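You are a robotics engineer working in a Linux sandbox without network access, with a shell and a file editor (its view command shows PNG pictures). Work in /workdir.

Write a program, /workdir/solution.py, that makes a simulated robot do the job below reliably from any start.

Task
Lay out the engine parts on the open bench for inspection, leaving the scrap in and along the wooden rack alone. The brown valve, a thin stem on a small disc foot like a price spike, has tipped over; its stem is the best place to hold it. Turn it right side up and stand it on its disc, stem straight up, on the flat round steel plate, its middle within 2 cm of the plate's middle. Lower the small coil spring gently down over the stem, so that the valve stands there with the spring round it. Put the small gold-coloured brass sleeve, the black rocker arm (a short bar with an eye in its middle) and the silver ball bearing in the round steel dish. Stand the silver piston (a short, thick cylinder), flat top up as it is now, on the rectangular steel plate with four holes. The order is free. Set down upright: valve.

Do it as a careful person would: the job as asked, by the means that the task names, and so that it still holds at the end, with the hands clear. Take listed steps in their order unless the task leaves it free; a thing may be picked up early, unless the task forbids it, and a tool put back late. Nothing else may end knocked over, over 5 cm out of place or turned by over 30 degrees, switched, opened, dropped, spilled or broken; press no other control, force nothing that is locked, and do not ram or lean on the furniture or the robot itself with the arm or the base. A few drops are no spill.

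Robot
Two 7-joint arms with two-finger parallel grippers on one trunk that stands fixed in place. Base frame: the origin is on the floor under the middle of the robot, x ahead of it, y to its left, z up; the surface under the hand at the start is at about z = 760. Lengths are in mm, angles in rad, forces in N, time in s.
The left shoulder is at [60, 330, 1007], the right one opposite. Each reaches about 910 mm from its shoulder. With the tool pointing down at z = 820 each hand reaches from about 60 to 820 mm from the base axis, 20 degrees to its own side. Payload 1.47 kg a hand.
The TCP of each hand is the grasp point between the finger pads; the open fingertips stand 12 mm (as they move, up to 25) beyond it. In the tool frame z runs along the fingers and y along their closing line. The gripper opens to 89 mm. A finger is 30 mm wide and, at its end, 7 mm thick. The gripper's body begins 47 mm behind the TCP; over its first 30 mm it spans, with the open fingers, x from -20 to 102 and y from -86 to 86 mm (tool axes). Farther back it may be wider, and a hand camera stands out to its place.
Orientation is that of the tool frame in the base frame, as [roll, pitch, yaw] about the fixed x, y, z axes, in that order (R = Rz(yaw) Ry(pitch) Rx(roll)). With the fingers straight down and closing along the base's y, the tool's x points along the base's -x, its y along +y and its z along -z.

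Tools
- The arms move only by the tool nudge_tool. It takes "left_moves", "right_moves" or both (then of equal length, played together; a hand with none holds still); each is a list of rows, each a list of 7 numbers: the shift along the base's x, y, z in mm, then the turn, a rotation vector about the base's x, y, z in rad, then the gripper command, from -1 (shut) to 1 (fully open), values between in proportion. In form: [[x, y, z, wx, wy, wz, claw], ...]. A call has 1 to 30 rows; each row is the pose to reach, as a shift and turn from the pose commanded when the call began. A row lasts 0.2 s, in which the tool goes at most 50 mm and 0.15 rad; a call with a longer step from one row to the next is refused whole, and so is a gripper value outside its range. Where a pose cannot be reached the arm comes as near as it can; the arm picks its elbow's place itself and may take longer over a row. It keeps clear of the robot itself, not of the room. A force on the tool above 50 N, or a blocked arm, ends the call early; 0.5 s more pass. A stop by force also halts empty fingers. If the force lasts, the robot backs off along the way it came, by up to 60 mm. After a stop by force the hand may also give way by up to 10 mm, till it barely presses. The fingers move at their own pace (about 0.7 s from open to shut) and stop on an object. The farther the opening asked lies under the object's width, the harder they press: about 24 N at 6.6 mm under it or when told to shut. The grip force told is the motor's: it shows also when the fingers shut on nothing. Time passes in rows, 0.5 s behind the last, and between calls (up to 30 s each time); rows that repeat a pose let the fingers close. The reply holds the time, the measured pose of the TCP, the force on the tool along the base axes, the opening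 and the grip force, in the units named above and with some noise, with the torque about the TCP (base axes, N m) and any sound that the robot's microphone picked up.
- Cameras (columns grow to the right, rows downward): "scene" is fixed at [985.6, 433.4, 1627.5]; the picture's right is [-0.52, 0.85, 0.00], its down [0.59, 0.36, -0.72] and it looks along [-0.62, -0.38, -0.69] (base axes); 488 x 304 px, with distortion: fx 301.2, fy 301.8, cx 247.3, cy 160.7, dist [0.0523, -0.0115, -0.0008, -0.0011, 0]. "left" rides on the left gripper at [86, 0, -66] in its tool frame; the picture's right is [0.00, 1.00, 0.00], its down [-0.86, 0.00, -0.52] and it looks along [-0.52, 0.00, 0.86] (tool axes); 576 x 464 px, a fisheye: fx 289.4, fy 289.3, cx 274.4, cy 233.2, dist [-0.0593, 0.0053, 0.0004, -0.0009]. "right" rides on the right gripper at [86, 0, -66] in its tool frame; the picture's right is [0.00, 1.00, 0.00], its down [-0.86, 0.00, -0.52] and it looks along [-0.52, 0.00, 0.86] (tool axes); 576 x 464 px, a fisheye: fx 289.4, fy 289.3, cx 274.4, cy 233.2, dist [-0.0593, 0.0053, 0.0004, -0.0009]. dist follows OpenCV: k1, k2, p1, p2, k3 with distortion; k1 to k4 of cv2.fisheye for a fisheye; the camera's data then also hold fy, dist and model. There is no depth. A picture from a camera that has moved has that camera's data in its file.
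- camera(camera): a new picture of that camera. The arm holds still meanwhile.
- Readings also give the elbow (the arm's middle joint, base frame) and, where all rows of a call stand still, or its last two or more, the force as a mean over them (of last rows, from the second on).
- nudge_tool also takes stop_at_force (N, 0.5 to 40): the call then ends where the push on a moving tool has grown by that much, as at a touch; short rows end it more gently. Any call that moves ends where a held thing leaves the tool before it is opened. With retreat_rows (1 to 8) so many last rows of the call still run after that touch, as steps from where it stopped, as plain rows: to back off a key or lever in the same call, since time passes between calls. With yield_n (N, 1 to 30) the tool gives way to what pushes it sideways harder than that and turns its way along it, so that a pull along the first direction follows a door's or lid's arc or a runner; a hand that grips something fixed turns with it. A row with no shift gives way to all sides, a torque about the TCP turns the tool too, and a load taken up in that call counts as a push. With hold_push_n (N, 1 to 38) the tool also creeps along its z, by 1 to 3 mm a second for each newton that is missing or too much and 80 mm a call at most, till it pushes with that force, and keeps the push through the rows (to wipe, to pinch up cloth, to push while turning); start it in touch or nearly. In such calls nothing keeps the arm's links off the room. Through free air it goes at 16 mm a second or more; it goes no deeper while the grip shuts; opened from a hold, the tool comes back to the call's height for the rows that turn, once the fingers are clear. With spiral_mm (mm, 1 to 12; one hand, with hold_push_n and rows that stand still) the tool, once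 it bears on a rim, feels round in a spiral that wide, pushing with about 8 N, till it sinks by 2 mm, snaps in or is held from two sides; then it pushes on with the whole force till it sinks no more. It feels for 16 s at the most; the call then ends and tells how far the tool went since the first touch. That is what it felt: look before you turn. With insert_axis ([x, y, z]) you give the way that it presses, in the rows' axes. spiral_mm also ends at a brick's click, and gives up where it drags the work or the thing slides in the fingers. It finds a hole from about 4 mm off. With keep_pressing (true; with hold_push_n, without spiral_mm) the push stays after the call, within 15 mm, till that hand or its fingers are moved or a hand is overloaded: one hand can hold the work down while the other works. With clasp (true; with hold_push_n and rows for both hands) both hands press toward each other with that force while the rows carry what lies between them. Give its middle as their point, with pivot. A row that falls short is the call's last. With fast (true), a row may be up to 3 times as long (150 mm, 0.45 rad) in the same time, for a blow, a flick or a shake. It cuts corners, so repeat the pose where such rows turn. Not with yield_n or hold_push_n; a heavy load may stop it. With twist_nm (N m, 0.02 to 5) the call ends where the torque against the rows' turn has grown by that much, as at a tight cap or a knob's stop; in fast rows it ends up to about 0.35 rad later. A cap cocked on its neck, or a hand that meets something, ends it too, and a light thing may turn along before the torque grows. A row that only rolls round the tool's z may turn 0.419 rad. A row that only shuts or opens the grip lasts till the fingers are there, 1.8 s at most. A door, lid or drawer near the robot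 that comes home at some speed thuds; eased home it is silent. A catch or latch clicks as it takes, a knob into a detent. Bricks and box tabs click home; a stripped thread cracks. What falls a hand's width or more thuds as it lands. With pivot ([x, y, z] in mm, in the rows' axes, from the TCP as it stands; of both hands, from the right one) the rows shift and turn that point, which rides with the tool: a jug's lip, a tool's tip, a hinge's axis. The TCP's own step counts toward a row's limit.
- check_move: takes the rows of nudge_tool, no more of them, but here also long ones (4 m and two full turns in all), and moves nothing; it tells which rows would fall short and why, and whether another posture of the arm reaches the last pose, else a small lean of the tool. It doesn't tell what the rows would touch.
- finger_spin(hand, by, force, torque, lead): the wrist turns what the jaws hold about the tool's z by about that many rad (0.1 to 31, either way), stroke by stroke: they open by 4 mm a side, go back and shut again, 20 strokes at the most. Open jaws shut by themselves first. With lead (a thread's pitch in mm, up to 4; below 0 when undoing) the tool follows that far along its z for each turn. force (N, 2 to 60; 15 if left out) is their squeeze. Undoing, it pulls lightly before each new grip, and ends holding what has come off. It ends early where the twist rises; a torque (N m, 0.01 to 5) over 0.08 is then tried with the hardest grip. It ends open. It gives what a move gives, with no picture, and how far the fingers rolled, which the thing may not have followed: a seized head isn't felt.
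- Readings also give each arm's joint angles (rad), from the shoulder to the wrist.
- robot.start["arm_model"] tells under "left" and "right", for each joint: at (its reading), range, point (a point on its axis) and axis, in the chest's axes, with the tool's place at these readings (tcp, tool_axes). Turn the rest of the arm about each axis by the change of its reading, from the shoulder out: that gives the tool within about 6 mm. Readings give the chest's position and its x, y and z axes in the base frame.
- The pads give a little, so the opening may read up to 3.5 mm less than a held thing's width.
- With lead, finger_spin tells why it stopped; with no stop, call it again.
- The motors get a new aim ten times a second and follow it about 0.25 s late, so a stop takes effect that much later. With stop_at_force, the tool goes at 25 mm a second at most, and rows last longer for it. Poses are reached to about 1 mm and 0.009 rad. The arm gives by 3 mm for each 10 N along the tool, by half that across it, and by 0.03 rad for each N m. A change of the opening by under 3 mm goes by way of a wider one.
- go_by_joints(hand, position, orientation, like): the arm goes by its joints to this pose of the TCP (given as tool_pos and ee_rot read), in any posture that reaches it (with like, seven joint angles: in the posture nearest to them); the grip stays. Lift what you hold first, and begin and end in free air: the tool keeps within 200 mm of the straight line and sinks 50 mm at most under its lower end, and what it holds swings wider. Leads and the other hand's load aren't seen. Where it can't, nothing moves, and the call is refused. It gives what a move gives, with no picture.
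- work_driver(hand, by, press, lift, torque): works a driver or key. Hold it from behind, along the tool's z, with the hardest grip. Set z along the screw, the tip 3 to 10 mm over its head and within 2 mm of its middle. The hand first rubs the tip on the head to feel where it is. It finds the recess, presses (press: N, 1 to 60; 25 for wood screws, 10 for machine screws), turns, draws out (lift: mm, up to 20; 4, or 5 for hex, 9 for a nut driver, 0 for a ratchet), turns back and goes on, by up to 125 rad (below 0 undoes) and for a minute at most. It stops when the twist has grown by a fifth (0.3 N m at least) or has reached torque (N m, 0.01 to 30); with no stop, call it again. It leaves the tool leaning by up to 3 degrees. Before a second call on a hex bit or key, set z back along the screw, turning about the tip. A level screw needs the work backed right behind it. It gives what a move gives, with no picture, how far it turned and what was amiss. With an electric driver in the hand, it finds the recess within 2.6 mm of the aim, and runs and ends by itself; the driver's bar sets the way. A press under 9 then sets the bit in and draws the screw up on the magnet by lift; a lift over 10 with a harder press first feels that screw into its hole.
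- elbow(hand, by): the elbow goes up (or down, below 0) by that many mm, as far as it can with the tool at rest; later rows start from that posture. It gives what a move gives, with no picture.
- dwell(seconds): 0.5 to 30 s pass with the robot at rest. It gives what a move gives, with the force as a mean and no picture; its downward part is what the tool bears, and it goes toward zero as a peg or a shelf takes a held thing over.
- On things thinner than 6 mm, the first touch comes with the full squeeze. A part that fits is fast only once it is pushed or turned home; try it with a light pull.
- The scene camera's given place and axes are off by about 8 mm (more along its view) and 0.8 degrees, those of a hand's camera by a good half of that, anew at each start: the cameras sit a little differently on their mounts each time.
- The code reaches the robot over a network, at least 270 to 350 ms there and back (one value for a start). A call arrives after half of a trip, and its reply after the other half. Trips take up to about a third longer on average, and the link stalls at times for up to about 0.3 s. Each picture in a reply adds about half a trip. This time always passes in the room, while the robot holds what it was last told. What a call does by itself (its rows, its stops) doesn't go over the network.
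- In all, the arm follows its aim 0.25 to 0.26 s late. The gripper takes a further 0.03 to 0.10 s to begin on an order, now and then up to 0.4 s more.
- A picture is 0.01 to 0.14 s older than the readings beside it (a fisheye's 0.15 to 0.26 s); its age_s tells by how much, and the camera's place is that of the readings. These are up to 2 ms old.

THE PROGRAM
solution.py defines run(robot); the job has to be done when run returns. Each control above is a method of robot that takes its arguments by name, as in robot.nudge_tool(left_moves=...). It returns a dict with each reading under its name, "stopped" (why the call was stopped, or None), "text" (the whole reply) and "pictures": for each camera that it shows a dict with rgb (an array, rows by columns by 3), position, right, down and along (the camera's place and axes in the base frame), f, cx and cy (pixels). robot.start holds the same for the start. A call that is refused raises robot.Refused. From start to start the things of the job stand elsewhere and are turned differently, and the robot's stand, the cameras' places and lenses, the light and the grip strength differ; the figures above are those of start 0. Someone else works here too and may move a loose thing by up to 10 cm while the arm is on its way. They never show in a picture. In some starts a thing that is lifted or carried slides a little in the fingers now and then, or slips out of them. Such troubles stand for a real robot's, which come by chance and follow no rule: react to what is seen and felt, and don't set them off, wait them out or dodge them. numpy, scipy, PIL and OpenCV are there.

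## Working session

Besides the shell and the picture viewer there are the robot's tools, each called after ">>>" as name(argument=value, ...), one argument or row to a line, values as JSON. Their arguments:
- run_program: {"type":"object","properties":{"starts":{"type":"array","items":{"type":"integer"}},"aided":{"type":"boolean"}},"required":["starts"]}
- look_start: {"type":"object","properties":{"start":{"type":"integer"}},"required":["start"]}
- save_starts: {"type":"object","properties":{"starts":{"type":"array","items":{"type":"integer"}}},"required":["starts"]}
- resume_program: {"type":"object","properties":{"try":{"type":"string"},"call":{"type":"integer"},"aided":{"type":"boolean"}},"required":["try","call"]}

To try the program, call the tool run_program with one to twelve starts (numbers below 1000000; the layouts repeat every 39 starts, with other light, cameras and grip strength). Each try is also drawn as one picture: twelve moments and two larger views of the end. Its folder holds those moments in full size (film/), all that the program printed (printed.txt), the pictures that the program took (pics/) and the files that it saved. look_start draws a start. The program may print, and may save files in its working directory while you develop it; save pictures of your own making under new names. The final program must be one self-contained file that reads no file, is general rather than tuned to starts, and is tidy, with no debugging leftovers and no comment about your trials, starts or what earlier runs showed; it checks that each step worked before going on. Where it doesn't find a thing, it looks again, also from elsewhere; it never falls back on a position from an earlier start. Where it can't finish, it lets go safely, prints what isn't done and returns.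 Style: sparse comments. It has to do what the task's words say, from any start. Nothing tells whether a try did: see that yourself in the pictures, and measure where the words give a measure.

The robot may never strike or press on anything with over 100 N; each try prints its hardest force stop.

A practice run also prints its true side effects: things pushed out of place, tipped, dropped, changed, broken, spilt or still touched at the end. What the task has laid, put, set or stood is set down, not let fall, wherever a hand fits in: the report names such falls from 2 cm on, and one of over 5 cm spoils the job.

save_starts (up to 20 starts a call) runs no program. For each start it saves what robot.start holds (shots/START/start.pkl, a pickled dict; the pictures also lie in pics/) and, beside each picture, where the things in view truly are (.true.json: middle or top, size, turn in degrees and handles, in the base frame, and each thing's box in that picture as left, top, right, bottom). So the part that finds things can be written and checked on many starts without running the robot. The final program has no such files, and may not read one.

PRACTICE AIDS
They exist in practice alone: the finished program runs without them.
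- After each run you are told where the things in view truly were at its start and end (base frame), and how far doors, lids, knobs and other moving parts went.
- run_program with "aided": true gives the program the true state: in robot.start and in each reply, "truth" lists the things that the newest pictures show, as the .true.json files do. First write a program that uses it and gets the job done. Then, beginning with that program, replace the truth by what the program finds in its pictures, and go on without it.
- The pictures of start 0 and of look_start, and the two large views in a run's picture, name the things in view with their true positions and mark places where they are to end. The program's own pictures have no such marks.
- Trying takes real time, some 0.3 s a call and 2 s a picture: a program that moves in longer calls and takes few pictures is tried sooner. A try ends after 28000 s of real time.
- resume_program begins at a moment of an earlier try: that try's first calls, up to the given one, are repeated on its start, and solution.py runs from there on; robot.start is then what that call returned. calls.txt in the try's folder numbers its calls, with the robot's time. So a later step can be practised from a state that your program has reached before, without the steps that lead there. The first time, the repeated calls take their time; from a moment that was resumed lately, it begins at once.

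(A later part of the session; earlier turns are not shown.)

```bash
cd /workdir && cat src/g_*.py
```

```text
# A part's width between the pads, and how far above its middle they close on it.
HOLDS = {"piston": (52, 0), "rocker": (22, 0), "bearing": (42, 0), "sleeve": (22, 3), "valve": (5, 9), "spring": (23, 4)}
# Offsets from the dish's middle and yaws that leave room for the fingers, filled in this order.
SLOTS = {"rocker": (24, 0, np.pi / 2), "bearing": (-15.6, -12.9, 0.7), "sleeve": (-6.1, 25.1, 1.3)}
BODY = np.array([((-20, -86, -77), (102, 86, -47)), ((-48, -48, -200), (105, 48, -77)), ((-70, -70, -330), (70, 70, -200))])
PLAY, BLOCKED = 14, 1000


def room(points, hand, boxes):
    """The least distance from these points to boxes of the tool frame."""
    local = (points - hand[:3]) @ tool_rotation(hand)
    local = local[((local > boxes.min((0, 1)) - 25) & (local < boxes.max((0, 1)) + 25)).all(1)]
    out = np.abs(local[:, None] - boxes.mean(1)) - (boxes[:, 1] - boxes[:, 0]) / 2
    return (np.linalg.norm(np.maximum(out, 0), axis=-1) + np.minimum(out.max(-1), 0)).min(initial=25.0)


def set_back(hand, height):
    """A pose from which the camera sees past the fingers what lies under the given one."""
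    return hand + np.r_[30 * np.cos(hand[3]), 30 * np.sin(hand[3]), height, 0, 0, 0]


def heading(name, pose):
    """The yaw at which the fingers are across the rocker's eye, or the camera toward a lying part's top."""
    axis = rotation(pose)[:, 2]
    return pose[3] if name == "rocker" else np.arctan2(-axis[1], -axis[0])


def askew(name, pose):
    """Whether the part can be held from one side only."""
    return name == "rocker" or 0.25 < slant(pose) < 2.9


def top_of(name, pose, yaw):
    """A part's axis; a lying spring's top is whichever end is toward the camera."""
    axis = rotation(pose * [1, 1, 1, 1, 1, name != "rocker"])[:, 2]
    return -axis if name == "spring" and axis[0] * np.cos(yaw) + axis[1] * np.sin(yaw) > 0.7 else axis


def grasp_pose(name, pose, yaw, tilt):
    width, station = HOLDS[name]
    point = pose[:3] + top_of(name, pose, yaw) * station
    depth = point[2] - max(PARTS[name].foot(pose), BENCH) - 15 * abs(np.sin(tilt)) - 2
    hand = np.r_[point, yaw, tilt, 0]
    hand[:3] -= tool_rotation(hand)[:, 2] * (tip_depth(width) - min(9, depth / np.cos(tilt)))
    return hand


class Grip:
    """A part as it sits between the fingers."""

    def __init__(self, name, pose, hand):
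        self.name, self.part, self.width = name, PARTS[name], HOLDS[name][0]
        self.least = max(self.width - 9, 1.2)
        axis = top_of(name, pose, hand[3])
        self.lean = np.arctan2(axis[0] * np.cos(hand[3]) + axis[1] * np.sin(hand[3]), axis[2]) - hand[4]
        self.offset = (pose[:3] - hand[:3]) @ rotation(hand)
        self.points = self.part.body(self.carried(np.zeros(6))) * [-1, 1, -1]
        self.tree = cKDTree(self.points)

    def carried(self, hand):
        return np.r_[hand[:3] + rotation(hand) @ self.offset, hand[3], wrap(hand[4] + self.lean), 0]

    def box(self):
        return np.array([self.points.min(0), self.points.max(0)])

    def release(self, spot, yaw, tilt):
        """The hand's pose with the part resting on this spot."""
        pose = self.carried(np.array([0, 0, 0, yaw, tilt, 0]))
        return np.r_[spot - np.r_[pose[:2], self.part.foot(pose)], yaw, tilt, 0]


class Move(NamedTuple):
    cost: float
    name: str
    arm: Arm
    grasp: np.ndarray
    release: np.ndarray
    spot: np.ndarray
    goal: str


class Planner:
    def __init__(self, bench, arms):
        self.bench, self.arms, self.random, self.whim = bench, arms, np.random.default_rng(0), 0.0

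    def plan(self, name, failures, relayed=False, aside=False):
        """The next move for a part: to its goal, or else to a free spot from which it can go on.

        After failures the costs are shaken up, so that another way gets its turn."""
        self.whim, tipped = 2.0 * failures, slant(self.bench.places[name])
        stages = [(0, 0, GOALS[name]), (2 * BLOCKED if relayed else 25, 0, None)][aside:]
        if name not in SLOTS and tipped > 0.7:
            turn = tipped if tipped < 2.4 else np.pi / 2
            stages = [(0, turn, GOALS[name]), (20, turn, None), (2 * BLOCKED if relayed else 120, 0, None)][name != "valve":]
        best = None
        for extra, turn, goal in stages:
            tilts = [(0, 0), (8, 0.2), (8, -0.2), (14, 0.35), (14, -0.35)]
            if turn:
                tilts = [(cost, np.clip(end - turn, -0.45, -0.15)) for cost, end in ((0, 1.43 if name == "valve" else 1.27), (8, 1.33))]
            for cost, tilt in tilts:
                for arm in self.arms:
                    if not best or best.cost > extra + cost + 10:
                        move = self.option(name, arm, tilt, turn, goal, extra + cost * (1 + 2 * (goal == "dish")))
                        best = move if move and (not best or move.cost < best.cost) else best
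        return best

    def cheapest(self, choices, crowding, possible):
        best = None
        for cost, hand, *more in sorted(choices, key=lambda choice: choice[0]):
            if best and cost > best[0]:
                break
            cost += crowding(hand) + self.whim * self.random.exponential()
            if (not best or cost < best[0]) and possible(hand):
                best = (cost, hand, *more)
        return best

    def crowding(self, points, hand, boxes, grip=None, enough=9):
        gap, loose = room(points, hand, boxes), room(self.bench.clutter, hand, boxes)
        if grip and len(points):
            gap = min(gap, grip.tree.query((points - hand[:3]) @ tool_rotation(hand), distance_upper_bound=12)[0].min() - 1.5)
        return 27 * max(1 - gap / enough, 0) + BLOCKED * (gap < 0.5) + min(20 - min(loose, 20), 35) * (0.7 + 5 * (hand[4] > 1))

    def option(self, name, arm, tilt, turn, goal, extra):
        bench, pose, width = self.bench, self.bench.places[name], HOLDS[name][0]
        nested = ["valve"] * (name == "spring" and self.on_valve(pose))
        yaws = YAWS
        if askew(name, pose):
            yaws = heading(name, pose) + np.array([0, np.pi][:1 if turn and name != "spring" else 2])
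        points = bench.points([name] + nested)
        points = points[points[:, 2] > PARTS[name].foot(pose) + 1.5]
        between = [((-15, -width / 2, -47), (15, width / 2, tip_depth(width) - 3))]
        boxes = np.vstack([finger_boxes(width + PLAY), between, BODY])
        grasps = [arm.unwound(grasp_pose(name, pose, yaw, tilt)) for yaw in yaws]
        found = self.cheapest(
            [(2 * abs(hand[3] - arm.bearing(hand) - 2.8 * arm.side), hand) for hand in grasps],
            lambda hand: self.crowding(points, hand, boxes),
            lambda hand: arm.reaches([hand, set_back(hand, HIGH - hand[2])]))
        if not found:
            return None
        cost, grasp = found
        grip = Grip(name, pose, grasp)
        choices = [(extra + 2 * abs(hand[3] - grasp[3]), hand, spot) for extra, spot, yaw in self.spots(name, arm, turn, goal)
                   for hand in [arm.unwound(grip.release(spot, yaw, tilt + turn))]]
        if not choices:
            return None
        others = bench.points([name] + ["valve"] * (goal == "valve"))
        others = others[others[:, 2] > choices[0][2][2] + 1.5]
        holding = np.vstack([finger_boxes(width + (2 if goal == "dish" else PLAY)), BODY])
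        found = self.cheapest(
            choices, lambda hand: self.crowding(others, hand, holding, grip, 3 if goal == "dish" else 9),
            lambda hand: arm.reaches([hand]) and arm.reaches(self.routes(arm, grip, grasp, set_back(hand, 0), (0,))[0][::-3]))
        return found and Move(extra + cost + found[0], name, arm, grasp, *found[1:], goal)

    def on_valve(self, pose):
        return "valve" in self.bench.places and apart(pose, self.bench.places["valve"]) < 8

    def spots(self, name, arm, turn, goal):
        """Where the part may be set down, as (cost, spot, yaw of the hand)."""
        places = self.bench.places
        if goal:
            middle = np.r_[places[goal][:2], PARTS[goal].foot(places[goal]) + DECKS[goal][0]]
            if not arm.covers(middle, 130):
                return []
            if goal != "dish":
                return [(0, middle, yaw) for yaw in YAWS]
            found, inside = [], [other for other in SLOTS if other != name and self.bench.in_place(other)]
            for angle in np.arange(72) * np.pi / 36:
                slots = {other: middle + rotation([0, 0, 0, angle, 0, 0]) @ np.r_[slot[:2], 0] for other, slot in SLOTS.items()}
                cost = sum(2 * apart(slots[other], places[other]) for other in inside)
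                found += [(cost, slots[name], angle + SLOTS[name][2] + flip) for flip in (0, np.pi)]
            return found
        target, pose = places.get(GOALS[name], places[name]), places[name]
        cells = grid((340, 700, -390, 400), 26).reshape(-1, 2)
        filled = np.vstack([self.bench.points([name]), self.bench.clutter])
        free = cKDTree(filled[filled[:, 2] < BENCH + 30, :2]).query(cells)[0] - PARTS[name].radius
        helpers = [other for other in self.arms if other.covers(target, 130)]
        costs = [(0.05 * apart(cell, target) + 0.02 * apart(cell, pose) + 0.6 * max(45 - gap, 0), np.r_[cell, BENCH])
                 for cell, gap in zip(cells, free) if gap > 12 and arm.covers(cell) and apart(cell, pose) > 30 * (not turn)
                 and (turn or any(other.covers(cell) for other in helpers))]
        shift = not turn and name not in SLOTS and slant(pose) > 0.7
        return [(cost, spot, yaw) for cost, spot in sorted(costs, key=lambda entry: entry[0])[:25] for yaw in YAWS
                if not shift or abs(np.sin(yaw - arm.bearing(spot))) > 0.9]

    def routes(self, arm, grip, start, end, bends=(0, 70, -70, 140, -140)):
        """Ways from above one pose to above another, clear of all that stands between; the lowest first."""
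        clutter = self.bench.clutter
        points = np.vstack([self.bench.points([grip.name]), clutter[clutter[:, 2] < BENCH + 40]])
        boxes = np.vstack([finger_boxes(grip.width), BODY, [grip.box()]])
        corners = np.array([(x, y, z) for box in boxes for x in box[:, 0] for y in box[:, 1] for z in box[:, 2]])
        lift = BENCH + np.clip(tip_depth(grip.width) - grip.box()[0, 2] + 3, 24, 38)
        share = np.linspace(0, 1, int(max(apart(start, end) / 20, np.linalg.norm((end - start)[3:]) / 0.11)) + 2)
        radius = np.interp(share, [0, 1], [apart(pose, arm.shoulder) for pose in (start, end)])
        bearing = np.interp(share, [0, 1], [arm.bearing(pose) for pose in (start, end)])
        arc = arm.shoulder[:2] + radius[:, None] * np.c_[np.cos(bearing), np.sin(bearing)]
        across = np.sin(np.pi * share)[:, None] * unit(np.cross(UP, (end - start)[:3])[:2])
        routes = []
        for bend in bends:
            poses = np.linspace(start, end, len(share))
            poses[:, :2] = arc + bend * across
            if bend and (abs(bend) > 0.6 * apart(start, end) or poses[:, 0].min() < min(start[0], end[0], 330) - 5):
                continue
            for pose in poses:
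                pose[2] = lift - (corners @ tool_rotation(pose)[2]).min()
                while room(points, pose, boxes) < 17:
                    pose[2] += 5
            poses[:, 2] = maximum_filter1d(poses[:, 2], 3)
            poses[0, 2], poses[-1, 2] = max(poses[0, 2], start[2]), max(poses[-1, 2], end[2])
            routes.append((poses[:, 2].mean() + 0.5 * poses[:, 2].max() + 0.1 * abs(bend), poses))
        return [poses for _, poses in sorted(routes, key=lambda entry: entry[0])]
```

```bash
cd /workdir && cat src/h_*.py
```

```text
LOOKOUTS = {
    "left": [(380, 130, 1000, 0.3, 0.2), (330, 400, 990, 1.2, 0.3), (500, 440, 990, 2.1, 0.4),
             (700, 360, 990, 3.1, 0.5), (740, 120, 990, 2.9, 0.5), (540, 170, 990, 2.4, 0.5)],
    "right": [(380, -360, 1000, -0.7, 0.3), (330, -100, 990, -0.6, 0.3), (480, -40, 990, -1.6, 0.4),
              (660, -140, 990, -2.9, 0.5), (540, -340, 990, -2.6, 0.5), (380, -300, 990, -3.4, 0.5)]}
MOVES_PER_PART, FAILURES_PER_PART, TIME_LIMIT = 16, 7, 3600


class Job:
    def __init__(self, robot):
        self.robot, self.bench = robot, Bench()
        self.arms = [Arm(robot, hand) for hand in ("left", "right")]
        self.planner, self.mounts = Planner(self.bench, self.arms), None
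        self.moves, self.failures = dict.fromkeys(GOALS, 0), dict.fromkeys(GOALS, 0)
        self.fallen, self.relayed, self.lost = set(), set(), set()

    def call(self, arm):
        """Make room for one arm."""
        for other in self.arms:
            if other is not arm:
                other.park()

    def look(self, arm):
        view = arm.look()
        if self.mounts:
            view.prepare(self.mounts[arm.hand])
        return view

    def tour(self, stops):
        """A view from each (arm, pose) that can be reached."""
        views = []
        for arm in sorted(self.arms, key=lambda arm: arm.parked):
            for pose in (pose for owner, pose in stops if owner is arm):
                with suppress(Trouble):
                    self.call(arm)
                    arm.swing(pose)
                    if arm.claw < 1:
                        arm.fingers(89)
                    views.append(self.look(arm))
        return views

    def lookouts(self, turn=0.0):
        """The poses that overlook the bench, turned about each arm's shoulder."""
        spin = rotation([0, 0, 0, turn, 0, 0])
        return [(arm, np.r_[arm.shoulder + spin @ (pose[:3] - arm.shoulder), pose[3] + turn, pose[4], 0])
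                for arm in self.arms for pose in LOOKOUTS[arm.hand]]

    def close_ups(self, point):
        """Two poses for a nearer, slanting look at a point, away from anything tall."""
        arm = min(self.arms, key=lambda arm: apart(point, arm.shoulder))
        tall, stops = self.bench.clutter[self.bench.clutter[:, 2] > BENCH + 130], []
        for turn in (2.2, 4.1, 1.2, 5.1):
            yaw = arm.bearing(point) + arm.side * turn
            for back, tilt in ((30, 0), (45, 0.35)):
                pose = np.r_[point[:2] - back * np.array([np.cos(yaw), np.sin(yaw)]), HIGH - 10, yaw, tilt, 0]
                if (np.hypot(*(tall - set_back(pose, 0)[:3]).T[:2]) < 160).sum() < 40 and arm.reaches([pose]):
                    stops.append((arm, pose))
                    break
        return stops[:2]

    def study(self, views, least):
        """Bring the places up to date; doubtful sightings get a closer look."""
        doubts = self.bench.update(views, PARTS, least)
        nearer = self.tour([stop for pose in doubts.values() for stop in self.close_ups(pose)])
        if nearer:
            views += nearer
            for name in doubts:
                self.bench.places.pop(name, None)
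            self.bench.update(views, doubts, least)

    def first_survey(self):
        views = self.tour(self.lookouts())
        self.mounts = calibrate(views)
        for view in views:
            view.prepare(self.mounts[view.hand])
        self.bench.clutter = everything = clutter(views)
        self.search([], views)
        self.bench.note_clutter(everything, views)

    def search(self, stops, views):
        """Look from these poses, then from more and more others while a part is missing."""
        rest = [stop for stop in self.lookouts() if not views and not any(np.allclose(stop[1], pose) for _, pose in stops)]
        for batch, least in ((stops, 0.52), (rest, 0.52), (self.lookouts(0.2), 0.42), (self.lookouts(-0.17), 0.32)):
            if batch or batch is stops:
                views += self.tour(batch)
                self.study(views, least)
            missing = set(PARTS) - set(self.bench.places)
            if missing <= self.lost:
                break
        self.lost = missing

    def look_round(self, points, count):
        stops = self.lookouts()
        chosen = {n for point in points for n in np.argsort([apart(pose, point) for _, pose in stops])[:count]}
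        self.search([stops[n] for n in sorted(chosen)], [])

    def pick(self, move):
        arm, name, places, width = move.arm, move.name, self.bench.places, HOLDS[move.name][0]
        self.call(arm)
        arm.swing(set_back(move.grasp, HIGH - move.grasp[2]))
        arm.fingers(width + PLAY)
        hover = set_back(move.grasp, 88)
        level = hover * [1, 1, 1, 1, hover[4] > 0, 1]
        arm.move(level if arm.reaches([level]) else hover)
        before, places[name] = places[name], self.bench.sighted(name, self.look(arm))
        turned = wrap(heading(name, places[name]) - heading(name, before)) * askew(name, before)
        grasp = grasp_pose(name, places[name], move.grasp[3] + turned, move.grasp[4])
        thin = name == "valve" and lies(before)
        if arm.lower(grasp, 6 * thin) > 6:
            raise Trouble("the fingers met something on their way down to the %s" % name)
        self.bench.sighted(name, self.look(arm))
        arm.fingers(0)
        grip = Grip(name, places[name], arm.actual())
        if not grip.least < arm.opening < width + 5:
            raise Trouble("the fingers did not close on the %s" % name)
        arm.grip = grip

    def carry(self, arm, end):
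        routes = self.planner.routes(arm, arm.grip, arm.pose, end)
        poses = next((poses for poses in routes if arm.reaches(poses[::-3])), routes[0])
        if poses[0, 2] > arm.pose[2] + 3:
            arm.move(poses[0], step=15)
        arm.move(*poses[1:], step=30)

    def deliver(self, move):
        arm, name, places = move.arm, move.name, self.bench.places
        spot, (yaw, tilt) = move.spot.copy(), move.release[3:5]
        self.carry(arm, set_back(move.release, 0))
        view = self.look(arm)
        if move.goal:
            before, places[move.goal] = places[move.goal], self.bench.sighted(move.goal, view)
            spot[:2] += places[move.goal][:2] - before[:2]
        if name in ("valve", "spring"):
            hand = arm.actual()
            arm.grip = Grip(name, refine(PARTS[name], arm.grip.carried(hand), [view], 1.5, 5, 0.05, held=True), hand)
        release = arm.grip.release(spot, yaw, tilt)
        self.carry(arm, release)
        self.set_down(arm, release, 7 if move.goal == "dish" else PLAY)

    def set_down(self, arm, release, play):
        grip = arm.grip
        if arm.lower(release, 10) > min(grip.part.height, 35):
            raise Trouble("the %s met something on its way down" % grip.name)
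        pose = grip.carried(arm.actual())
        pose[2] = grip.carried(release)[2]
        arm.grip = None
        arm.fingers(grip.width + play)
        self.bench.places[grip.name] = pose
        self.fallen.discard(grip.name)
        arm.move(raised(arm.pose, 88), step=12)

    def let_go(self, arm, back):
        """Set what is held back down where it came from, or else where the hand is."""
        with suppress(Trouble):
            self.carry(arm, back)
            self.set_down(arm, back, PLAY)
        if arm.grip:
            name, arm.grip = arm.grip.name, None
            self.fallen.add(name)
            self.bench.places.pop(name, None)
            if arm.opening > 1:
                with suppress(Trouble):
                    arm.move(raised(arm.pose, BENCH + 5 - arm.pose[2]), step=4, guard=3)
            arm.fingers(HOLDS[name][0] + PLAY)

    def perform(self, move):
        arm, name = move.arm, move.name
        self.moves[name] += 1
        self.relayed.discard(name)
        try:
            self.pick(move)
            self.deliver(move)
            view = self.look(arm)
            for thing in filter(None, (name, move.goal)):
                self.bench.places[thing] = self.bench.sighted(thing, view)
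            if not move.goal and abs(move.release[4] - move.grasp[4]) < 0.1:
                self.relayed.add(name)
        except Trouble as trouble:
            print("Looking again:", trouble)
            if isinstance(trouble, Slipped):
                arm.grip = None
                self.fallen.add(name)
                self.bench.places.pop(name)
            else:
                self.failures[name] += 1
            spot = arm.pose
            if arm.grip:
                self.let_go(arm, move.grasp)
            arm.fingers(HOLDS[name][0] + PLAY)
            self.look_round([spot, arm.pose], 4)

    def left_over(self):
        """A part that fell counts only once it has been set down again."""
        return [name for name in GOALS if name in self.fallen or not self.bench.in_place(name)]

    def worth_trying(self, name):
        return (self.moves[name] < MOVES_PER_PART and self.failures[name] < FAILURES_PER_PART
                and max(arm.reading["t"] for arm in self.arms) < TIME_LIMIT)

    def next_move(self):
        places, left, blocked = self.bench.places, self.left_over(), []
        for name in left:
            ready = name in places and GOALS[name] in places and not (name == "spring" and "valve" in left)
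            if ready and self.worth_trying(name):
                move = self.planner.plan(name, self.failures[name], name in self.relayed)
                if move and move.cost < BLOCKED:
                    return move
                blocked += [move] * bool(move)
        if blocked and "spring" in places and "spring" in left and "spring" not in self.relayed:
            move = self.planner.plan("spring", self.failures["spring"], aside=True)
            if move and move.cost < BLOCKED and self.worth_trying("spring"):
                return move
        return min(blocked, key=lambda move: move.cost, default=None)

    def work(self):
        for arm in self.arms:
            with suppress(Trouble):
                arm.park()
        self.first_survey()
        checked = True
        while (move := self.next_move()) or not checked:
            if move:
                self.perform(move)
            else:
                self.lost.clear()
                self.look_round([self.bench.places[goal] for goal in set(GOALS.values()) if goal in self.bench.places], 3)
            checked = not move

    def withdraw(self):
        for arm in self.arms:
            with suppress(Trouble, self.robot.Refused):
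                if arm.grip:
                    self.let_go(arm, arm.pose)
                arm.park()


def run(robot):
    job = Job(robot)
    try:
        job.work()
    except Exception as error:
        print("Stopped early:", repr(error))
    job.withdraw()
    left = job.left_over()
    print("Not done: " + ", ".join(left) if left else "All parts are laid out.")
```

```bash
cd /workdir && cat src/b_*.py src/e_*.py && for f in build.py ed.py n.sh c1.py c2.py e4.py mess.py spy.py proxy.py; do echo "=== $f"; cat tools/$f; done; ls runs | tail -40
```

```text
def bench_matches(views, reach):
    """Pixel pairs at which two views show the same patch of the bench."""
    step, half = 1.5, 16
    cells = grid(AREA, step)
    maps = []
    for view in views:
        grey, valid = view.from_above(np.dstack([view.log.mean(2), view.valid.astype(np.float32)]), cells, BENCH).transpose(2, 0, 1)
        steep = np.linalg.norm(cells - view.place[:2], axis=-1) < 1.3 * (view.place[2] - BENCH)
        usable = cv2.erode(((valid > 0.99) & steep).astype(np.uint8), np.ones((37, 37)))
        maps.append((np.tanh((blur(grey, 0.8) - blur(grey, 5)) / 0.04), usable))
    pairs, wide = [], half + reach
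    for i in range(wide, cells.shape[0] - wide, 22):
        for j in range(wide, cells.shape[1] - wide, 22):
            point = np.r_[cells[i, j], BENCH]
            seen = sorted((n for n in range(len(views)) if maps[n][1][i, j]), key=lambda n: np.linalg.norm(views[n].place - point))
            for n in seen[1:]:
                patch = maps[seen[0]][0][i - half:i + half + 1, j - half:j + half + 1]
                fit = cv2.matchTemplate(maps[n][0][i - wide:i + wide + 1, j - wide:j + wide + 1], patch, cv2.TM_CCOEFF_NORMED)
                u, v = np.unravel_index(fit.argmax(), fit.shape)
                if fit[u, v] < 0.5 or min(u, v) == 0 or max(u, v) == 2 * reach:
                    continue
                before, after = np.array([fit[u - 1, v], fit[u, v - 1]]), np.array([fit[u + 1, v], fit[u, v + 1]])
                bend = before + after - 2 * fit[u, v]
                if bend.max() < -0.04:
                    shift = (np.array([u, v]) - reach + (before - after) / (2 * bend)) * step
                    pairs.append((seen[0], n, views[seen[0]].rays(views[seen[0]].project(point)),
                                  views[n].rays(views[n].project(point + np.r_[shift, 0]))))
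    return [np.array(column) for column in zip(*pairs)]


def calibrate(views):
    """How each camera sits on its mount: a shift and a turn that make the bench agree between views."""
    spread = np.tile([6, 6, 9, 0.015, 0.015, 0.015], 2)
    x = np.zeros(12)

    def mounts(x):
        return {"left": x[:6], "right": x[6:]}

    def misfit(x, first, second, first_rays, second_rays):
        places, axes = map(np.array, zip(*(view.corrected(mounts(x)[view.hand]) for view in views)))

        def hit(index, rays):
            way = np.einsum("nij,nj->ni", axes[index], rays)
            return places[index, :2] + way[:, :2] * ((BENCH - places[index, 2]) / way[:, 2])[:, None]

        return np.r_[(hit(first, first_rays) - hit(second, second_rays)).ravel(), 0.3 * x / spread]

    for reach in (14, 3):
        matches = bench_matches(views, reach)
        for scale in (3, 0.5) if matches else ():
            x = least_squares(misfit, x, args=matches, loss="cauchy", f_scale=scale, x_scale=spread).x
        for view in views:
            view.place, view.R = view.corrected(mounts(x)[view.hand])
    return mounts(x)
HIGH = BENCH + 195


class Trouble(Exception):
    """A step did not go as planned."""


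class Slipped(Trouble):
    pass


class Arm:
    def __init__(self, robot, hand):
        self.robot, self.hand, self.side = robot, hand, 1 if hand == "left" else -1
        self.reading = start = robot.start
        model, chest = start["arm_model"][hand], np.array(start["chest axes"], float)
        self.points = np.array(model["point"]) @ chest + start["chest position"]
        self.axes = unit(np.array(model["axis"]) @ chest)
        self.zero, self.limits = np.array(model["at"]), np.array(model["range"])
        self.rest = self.measured()
        self.shoulder = self.points[0]
        self.claw, self.grip, self.parked = 1.0, None, False
        self.halted()

    def measured(self):
        return (np.array(self.reading[self.hand + "_tool_pos"], float),
                Rotation.from_euler("xyz", self.reading[self.hand + "_ee_rot"]).as_matrix())

    @property
    def opening(self):
        return self.reading[self.hand + "_opening"]

    def bearing(self, point):
        return np.arctan2(point[1] - self.shoulder[1], point[0] - self.shoulder[0])

    def covers(self, point, stretch=0):
        return 300 - stretch < apart(point, self.shoulder) < 670 + stretch and self.side * point[1] > -160 - stretch

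    def unwound(self, pose):
        """The same pose, with the yaw that lies within the wrist's range."""
        middle = self.bearing(pose) + self.side * np.pi
        return np.r_[pose[:3], middle + wrap(pose[3] - middle), pose[4:]]

    def forward(self, joints):
        turn, shift, points, axes = np.eye(3), np.zeros(3), [], []
        for point, axis, angle in zip(self.points, self.axes, joints - self.zero):
            points.append(turn @ point + shift)
            axes.append(turn @ axis)
            step = cv2.Rodrigues(axis * angle)[0]
            turn, shift = turn @ step, shift + turn @ (point - step @ point)
        return turn @ self.rest[0] + shift, turn @ self.rest[1], np.array(points), np.array(axes)

    def posture(self, pose):
        """Elbow-up joint angles for a pose, or None where it is not comfortably in reach."""
        pose = self.unwound(pose)
        bearing, target = self.bearing(pose), tool_rotation(pose)
        wrist = pose[:3] - 247 * target[:, 2]
        if np.linalg.norm(wrist - self.shoulder) > 715 or min(self.side * pose[1], self.side * wrist[1]) < -200:
            return None
        sense = np.sign(self.axes[0, 2])
        joints = np.array([sense * bearing, 0.2, 0, 1.5, 0, 1.3, wrap(sense * (bearing - pose[3]) + np.pi)])
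        for _ in range(40):
            place, turn, points, axes = self.forward(joints)
            error = np.r_[(pose[:3] - place) / 300, Rotation.from_matrix(target @ turn.T).as_rotvec()]
            if np.abs(error).max() < 0.002:
                inside = np.minimum(joints - self.limits[:, 0], self.limits[:, 1] - joints).min() > 0.15
                bent = np.linalg.norm(points[4] - self.shoulder) < 638 and joints[5] > 0.25
                return joints if inside and bent and points[4, 2] > BENCH + 125 else None
            slopes = np.c_[np.cross(axes, place - points) / 300, axes].T * [1, 1, 0, 1, 1, 1, 1]
            step = slopes.T @ np.linalg.solve(slopes @ slopes.T + 0.002 * np.eye(6), error)
            joints = joints + step * min(1, 0.4 / np.abs(step).max())
        return None

    def reaches(self, poses):
        return all(self.posture(pose) is not None for pose in poses)

    def path(self, stops, step):
        poses = [self.pose]
        for stop in stops:
            stop = np.array(stop, float)
            change = stop - poses[-1]
            count = int(max(1, np.ceil(np.linalg.norm(change[:3]) / step), np.ceil(np.linalg.norm(change[3:]) / 0.125)))
            poses += list(np.linspace(poses[-1], stop, count + 1)[1:])
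        return np.array(poses[1:])

    def rows(self, poses):
        turns = Rotation.from_matrix(tool_rotation(poses) @ self.aim[1].T).as_rotvec()
        return np.c_[poses[:, :3] - self.aim[0], turns, np.full(len(poses), self.claw)].tolist()

    def move(self, *stops, step=40.0, guard=None):
        """Straight through these poses; gives False where a touch ended it."""
        poses, self.parked = self.path(stops, step), False
        for leg in np.array_split(poses, int(np.ceil(len(poses) / 29))):
            options = {self.hand + "_moves": self.rows(np.vstack([leg, leg[-1]]))}
            if guard:
                options["stop_at_force"] = guard
            self.reading = self.robot.nudge_tool(**options)
            stopped = self.reading["stopped"] or ""
            place, turn = self.measured()
            strayed = np.linalg.norm(place - leg[-1, :3]) > 8 or angle_between(turn, tool_rotation(leg[-1])) > 0.06
            if stopped or strayed or "out of reach" in self.reading["text"]:
                self.halted()
            else:
                self.arrived(leg[-1])
            if self.grip and ("left the tool" in stopped or self.opening < self.grip.least):
                raise Slipped("the %s slipped out of the fingers" % self.grip.name)
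            if guard and "as was asked" in stopped:
                return False
            if stopped or strayed:
                raise Trouble("the %s arm was held up" % self.hand)
        return True

    def lower(self, pose, beyond):
        """Down to a pose and a little beyond, till it touches; gives how far above the pose it stopped."""
        if self.move(raised(pose, self.pose[2] - pose[2]), raised(pose, 7), step=5, guard=4):
            self.move(raised(pose, -beyond), step=1.5, guard=3)
        return self.measured()[0][2] - pose[2]

    def fingers(self, opening):
        self.claw = float(np.clip(opening / 44.5 - 1, -1, 1))
        self.reading = self.robot.nudge_tool(**{self.hand + "_moves": [[0] * 6 + [self.claw]] * 2})

    def arrived(self, pose):
        """Rows count from the commanded pose, which the measured one follows with some play."""
        place, turn = self.measured()
        self.pose, wanted = np.array(pose, float), tool_rotation(pose)
        play = Rotation.from_matrix(turn @ wanted.T).as_rotvec()
        self.aim = pose[:3] + 0.3 * (place - pose[:3]), cv2.Rodrigues(0.3 * play)[0] @ wanted

    def halted(self):
        self.aim, self.pose = self.measured(), self.actual()

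    def actual(self):
        place, turn = self.measured()
        return self.unwound(np.r_[place, Rotation.from_matrix(turn * [-1.0, 1.0, -1.0]).as_euler("ZYX")])

    def rise(self):
        if self.pose[2] < HIGH - 10:
            if self.pose[2] < BENCH + 100:
                with suppress(Trouble):
                    self.move(raised(self.pose, 60), step=15)
            inward = np.r_[unit((self.shoulder - self.pose[:3])[:2]), 0, 0, 0, 0]
            tops = [raised(self.pose, HIGH - self.pose[2]) + shift * inward for shift in (0, 30, -30, 70, -70)]
            with suppress(Trouble):
                self.move(next((top for top in tops if self.reaches([top])), tops[0]))

    def swing(self, pose):
        """Go by the joints, high over the bench; this also puts the elbow back up."""
        self.rise()
        pose, posture, self.parked = self.unwound(pose), self.posture(pose), False
        if posture is None or self.pose[2] < HIGH - 50:
            raise Trouble("the %s arm has no way there" % self.hand)
        try:
            self.reading = self.robot.go_by_joints(
                hand=self.hand, position=pose[:3].tolist(), like=posture.tolist(),
                orientation=Rotation.from_matrix(tool_rotation(pose)).as_euler("xyz").tolist())
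        except self.robot.Refused:
            self.move(pose)
            return
        if self.reading["stopped"] or np.linalg.norm(self.measured()[0] - pose[:3]) > 12:
            self.halted()
            raise Trouble("the %s arm was held up" % self.hand)
        self.arrived(pose)

    def park(self):
        if not self.parked:
            self.swing(np.array([260, 470 * self.side, 1080, 2.6 * self.side, 0, 0]))
            self.parked = True

    def look(self):
        picture = self.robot.camera(camera=self.hand)["pictures"][self.hand]
        return View(self.hand, picture, *self.measured(), self.opening, self.grip and self.grip.box())


def raised(pose, height):
    return pose + np.r_[0, 0, height, 0, 0, 0]


def angle_between(first, second):
    return float(np.arccos(np.clip((np.trace(first @ second.T) - 1) / 2, -1, 1)))
=== build.py
import sys; sys.path.insert(0,'/workdir/tools')
from dev import source
s=source()
for x in sys.argv[1:]: s+='\n\n'+open('/workdir/tools/%s.py'%x).read()
open('/workdir/solution.py','w').write(s); compile(s,'solution.py','exec'); print(len(s.split('\n')),'lines')
=== ed.py
def sub(f,a,b):
    f=f if '/' in f else [g for g in __import__('glob').glob('/workdir/src/%s_*.py'%f)][0]
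    s=open(f).read(); assert s.count(a)==1,(f,a,s.count(a)); open(f,'w').write(s.replace(a,b))
=== n.sh
#!/bin/bash
# troubles with context
for d in "$@"; do echo "== $d"; grep -n -B${B:-3} -A${A:-2} -E "TROUBLE|FAIL|REFUSED|Traceback" $d/notes.txt | cut -c1-${W:-260} | sed -E 's/^[0-9]+[-:]//'; done
=== c1.py
# crops: c1.py DIR part a:b [a:b]
import sys; sys.path.insert(0,'/workdir/tools')
from e3 import *
from dbg import S,crop
d,n=sys.argv[1:3]; T=[]
rs=[eval('np.r_[%s]'%a) for a in sys.argv[3:]]
V,st=run_views(S,d,max(r.max() for r in rs)+1)
for idx in rs:
    W=prep([V[i] for i in idx],st); t=W[-1].truth[NM[n]]; c=np.array(t['centre'],float); vs=S.best_views(W,c,5); p=S.PARTS[n]
    rest=min(p.rests,key=lambda r:abs(r.tilt-np.radians(t['tilt'])))
    ps=np.array([np.r_[c,y,np.radians(t['tilt']),0] for y in np.arange(0,6.28,.13)]); q=ps[S.match(p,ps,vs,True).argmax()]
    if n=='rocker': q[2]-=2
    q=S.refine(p,q,vs,2,1); print(q,'L %.2f'%S.likeness(p,q,vs),S.LAST[0],rest.look,[V.index(v) for v in vs])
    T+=[label(crop(v,c,55,200),str(V.index(v))) for v in (vs*5)[:5]]+[crop(vs[0],c,55,200,part=p,pose=q)]
sheet(T,6)
=== c2.py
# plain crops: c2.py DIR:part:i,j,k ...
import sys; sys.path.insert(0,'/workdir/tools')
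from e3 import *
from dbg import S,crop
T=[]
for a in sys.argv[1:]:
    d,n,r=a.split('@'); idx=eval('np.r_[%s]'%r); V,st=run_views(S,glob.glob('runs/'+d)[0],idx.max()+1)
    for i in idx:
        v=V[i]; v.place,v.R=v.corrected(st['mounts'][v.hand]); c=np.array(v.truth[NM[n]]['centre'],float)
        T.append(label(crop(v,c,48,200),'%s %d'%(d[-2:],i)))
sheet(T,6)
=== e4.py
# e4.py DIR@range ... : first survey, then re-detect on the range
import sys; sys.path.insert(0,'/workdir/tools')
from e3 import *
S=module('abcdef'); PIC=[]
for a in sys.argv[1:]:
    d,*rs=a.split('@'); rs=[eval('np.r_[%s]'%r) for r in rs]; A,st=run_views(S,glob.glob('runs/'+d)[0],max([11]+[r.max() for r in rs])+1)
    V=prep(A[:12],st); t=time.time(); B=S.Bench(); dd=B.update(V,S.PARTS,.52); print(d,'%.0fs'%(time.time()-t),list(dd),report(S,B,V),flush=True)
    if rs: B.note_clutter(S.clutter(V),V)
    for idx in rs:
        V=prep([A[i] for i in idx],st); old=dict(B.places); T=V[-1].truth
        for n in S.GOALS:
            if n in B.places and S.apart(B.places[n],np.array(T[NM[n]]['centre']))>8: B.places.pop(n)
        t=time.time(); dd=B.update(V,S.PARTS,.52); print('  ',idx[0],idx[-1]+1,'%.0fs'%(time.time()-t),list(dd),report(S,B,V),flush=True)
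        B.places=old
=== mess.py
def _mess():
    FS=Job.first_survey
    def first_survey(j):
        FS(j); P=j.robot; pl=j.planner; B=j.bench
        seed=int(abs(P.start['right_tool_pos'][0]*10+P.start['left_tool_pos'][1]*1000+P.start['left_wrist_force'][1]*77)); rng=np.random.default_rng(seed)
        names=list(rng.permutation(MESS_PARTS))[:MESS_COUNT]
        for n in names:
            n=str(n); mode=rng.choice(MESS_MODES[n])
            if n not in B.places or slant(B.places[n])>0.3: continue
            P.say('MESS',n,mode)
            if mode in('tip','invert'):
                t0=-0.15 if n!='bearing' else -0.3
                ms=[m for a in j.arms for m in [pl.option(n,a,t0,1.3 if n!='bearing' else 1.57,None,0)] if m and m.cost<BLOCKED]
                if not ms: continue
                j.perform(min(ms,key=lambda m:m.cost))
                if mode=='invert' and n in B.places and lies(B.places[n]):
                    B.places[n]=B.places[n]+[0,0,0,np.pi,0,0]
                    m=pl.plan(n,0)
                    if m and m.cost<BLOCKED: j.perform(m)
            else:
                goal={'rim':'dish','edge':'round plate' if n in('valve','spring') else 'sump plate'}[mode]
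                if goal not in B.places: continue
                ms=[m for a in j.arms for m in [pl.option(n,a,0,0,None,0)] if m and m.cost<BLOCKED and a.covers(B.places[goal],30)]
                if not ms: continue
                m=min(ms,key=lambda m:m.cost); a=m.arm
                try:
                    j.pick(m); pts=B.points([n,goal]); best=None
                    for k in range(60):
                        ang=rng.uniform(0,6.28); r=rng.uniform(57,68) if mode=='rim' else 40+rng.uniform(0,6)
                        spot=np.r_[B.places[goal][:2]+r*np.array([np.cos(ang),np.sin(ang)]),BENCH+(26 if mode=='rim' else 7)+rng.uniform(8,16)]
                        h=a.unwound(a.grip.release(spot,a.pose[3]+rng.uniform(-1,1),0))
                        c=min(cKDTree(np.vstack([pts,B.clutter[B.clutter[:,2]<790]])[:,:2]).query(spot[:2])[0],60)
                        if a.reaches([h]) and (not best or c>best[0]): best=(c,h)
                    j.carry(a,best[1]); a.move(best[1],guard=4)
                except Trouble as e: P.say('mess trouble',e)
                a.grip=None; a.fingers(89); B.places.pop(n,None); j.fallen.add(n); j.look_round([a.pose],4)
            P.say('MESSED',n,{k:P.T[NM[n]][k] for k in('centre','tilt')})
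        for n in GOALS: j.moves[n]=j.failures[n]=0
        j.relayed.clear(); P.say('MESS DONE'); globals()['TIME_LIMIT']=P.last['t']+1100
    Job.first_survey=first_survey
MESS_PARTS=['piston','rocker','bearing','sleeve','valve','spring']; MESS_COUNT=3
MESS_MODES={'piston':['tip','invert','rim'],'rocker':['rim','rim','tip'],'bearing':['rim','rim','tip'],'sleeve':['tip','rim'],'valve':['tip','rim','edge'],'spring':['tip','rim','edge']}
_mess()
=== spy.py
def _spy():
    import functools
    np.set_printoptions(precision=1,suppress=True,linewidth=200)
    G=globals(); ST={}; G['TIME_LIMIT']=1500
    def tr(n):
        t=ST['P'].T.get(NM[n]); return t
    def err(n,pose):
        t=tr(n)
        if not t or pose is None: return '' if pose is None else '%s'%(pose[:3])
        return 'e%s dt%.0f'%(pose[:3]-t['centre'],np.degrees(slant(pose))-t['tilt'])
    def wrapm(cls,name,before=None,after=None):
        f=getattr(cls,name)
        def g(self,*a,**k):
            if before: before(self,*a,**k)
            try: r=f(self,*a,**k)
            except Trouble as e:
                if not getattr(e,'told',0): e.told=1; ST['P'].say('  TROUBLE in',name,e)
                raise
            if after: after(r,self,*a,**k)
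            return r
        setattr(cls,name,g)
    say=lambda *a: ST['P'].say(*a)
    def b_perform(j,m): say('MOVE',m.name,m.arm.hand,'->',m.goal,'cost %.0f'%m.cost,np.round(m.grasp[:3]),'%.2f %.2f'%tuple(m.grasp[3:5]),np.round(m.release[:3]),'%.2f %.2f'%tuple(m.release[3:5]),'cpu %.0f'%time.process_time()); ST['P'].tag='job '+m.name
    wrapm(Job,'perform',b_perform)
    L=G['likeness']
    def lk(*a): ST['L']=r=L(*a); return r
    G['likeness']=lk
    def sighted(self,name,view,f=Bench.sighted):
        try: r=f(self,name,view)
        except Trouble: say('   sighted FAIL',name,'L%.2f'%ST.get('L',-9),err(name,self.places[name]),'pic',ST['n']); raise
        say('   sighted',name,'L%.2f'%ST['L'],err(name,r),'pic',ST['n']); return r
    Bench.sighted=sighted
    def a_loc(r,b,name,o): ST.setdefault('loc',[]).append('%s %.2f %s'%(name,r[0],err(name,r[1]) if r[0]<.8 or name in GOALS and (r[1] is None or not tr(name) or apart(r[1],np.array(tr(name)['centre']))>2.5 or slant(r[1])>.05) else ''))
    wrapm(Bench,'judge',None,lambda r,b,name,s,l,d:a_loc(s,b,name,None))
    wrapm(Bench,'update',None,lambda r,b,v,n,l:say('UPDATE',len(v),'views:',' | '.join(ST.pop('loc',[])),'cpu %.0f'%time.process_time()))
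    wrapm(Job,'tour',lambda j,s:setattr(ST['P'],'tag','survey'))
    wrapm(Arm,'lower',None,lambda r,a,p,b:say('   lower %.1f'%r,'xy',a.measured()[0][:2]-p[:2],'F',a.reading[a.hand+'_wrist_force']))
    wrapm(Job,'pick',None,lambda r,j,m:say('   opening',m.arm.opening))
    wrapm(Job,'set_down',lambda j,a,r,p:say('   held',err(a.grip.name,a.grip.carried(ST['hand'])) if 'hand' in ST else '','lean %.2f'%a.grip.lean,a.grip.offset))
    wrapm(Job,'carry'); wrapm(Job,'deliver'); wrapm(Arm,'swing')
    def a_look(v,a):
        ST['n']=ST.get('n',0)+1; ST['hand']=a.actual(); ST.setdefault('views',[]).append(dict(hand=a.hand,load=v.load,tag=ST['P'].tag))
    wrapm(Arm,'look',None,a_look)
    W=Job.work
    def work(j):
        ST['job']=j
        try: W(j)
        except Exception: say(traceback.format_exc()); raise
    Job.work=work
    R=G['run']
    def run(robot):
        ST['P']=P=Proxy(robot)
        if 'prelude' in G:
            try: G['prelude'](P)
            except Exception: say(traceback.format_exc())
            P.start=dict(P.start,**{k:v for k,v in P.last.items() if k!='arm_model'})
        R(P); P.save(); j=ST['job']
        pickle.dump(dict(mounts=j.mounts,views=ST['views'],places=j.bench.places,clutter=j.bench.clutter),open('state.pkl','wb'))
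        say('END cpu %.0f'%time.process_time())
    G['run']=run
_spy()
=== proxy.py
import pickle, sys, time, traceback
NM={'dish':'steel parts dish','sump plate':'sump plate','round plate':'thrust plate','piston':'piston','bearing':'ball bearing','sleeve':'brass bush','rocker':'rocker arm','valve':'burnt valve','spring':'valve spring'}
class Proxy:
    def __init__(s,robot):
        s.r=robot; s.Refused=robot.Refused; s.start=robot.start; s.tag='start'; s.log=[]; s.T={}; s.last=robot.start; s.out=open('notes.txt','w'); s.keep(robot.start); s.tag=''; s.hook=None
    def say(s,*a): print('%6.1f'%s.last['t'],*a,file=s.out,flush=True)
    def keep(s,rep):
        for t in rep.get('truth',[]): s.T[t['name']]=t
        if 'left_opening' in rep: s.last=rep
        r=dict(rep)
        if 'pictures' in r: r['pictures']={h:{k:v for k,v in p.items() if k!='rgb'} for h,p in r['pictures'].items()}
        s.log.append((s.tag,r))
    def __getattr__(s,name):
        f=getattr(s.r,name)
        def call(**kw):
            if s.hook: kw=s.hook(name,kw) or kw
            try: rep=f(**kw)
            except s.Refused as e: s.say('REFUSED',name,e); raise
            s.keep(rep)
            odd=[l for l in rep['text'].split('\n') if ('out of reach' in l or 'sound' in l or 'blocked' in l)]
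            if name!='check_move' and (odd or (rep.get('stopped') and 'as was asked' not in rep['stopped'])): s.say('  !',name,rep.get('stopped'),odd)
            return rep
        return call
    def save(s): pickle.dump(s.log,open('log.pkl','wb'))
007_start61
007_start63
008_start41
008_start43
008_start47
008_start48
008_start52
008_start58
009_start0
009_start16
010_start14
010_start15
010_start16
010_start18
010_start20
010_start33
011_start11
011_start12
011_start17
011_start19
011_start23
011_start3
011_start35
011_start36
011_start5
011_start6
011_start72
011_start94
012_start1
012_start10
012_start13
012_start2
012_start21
012_start22
012_start24
012_start25
012_start4
012_start7
012_start8
012_start9
```

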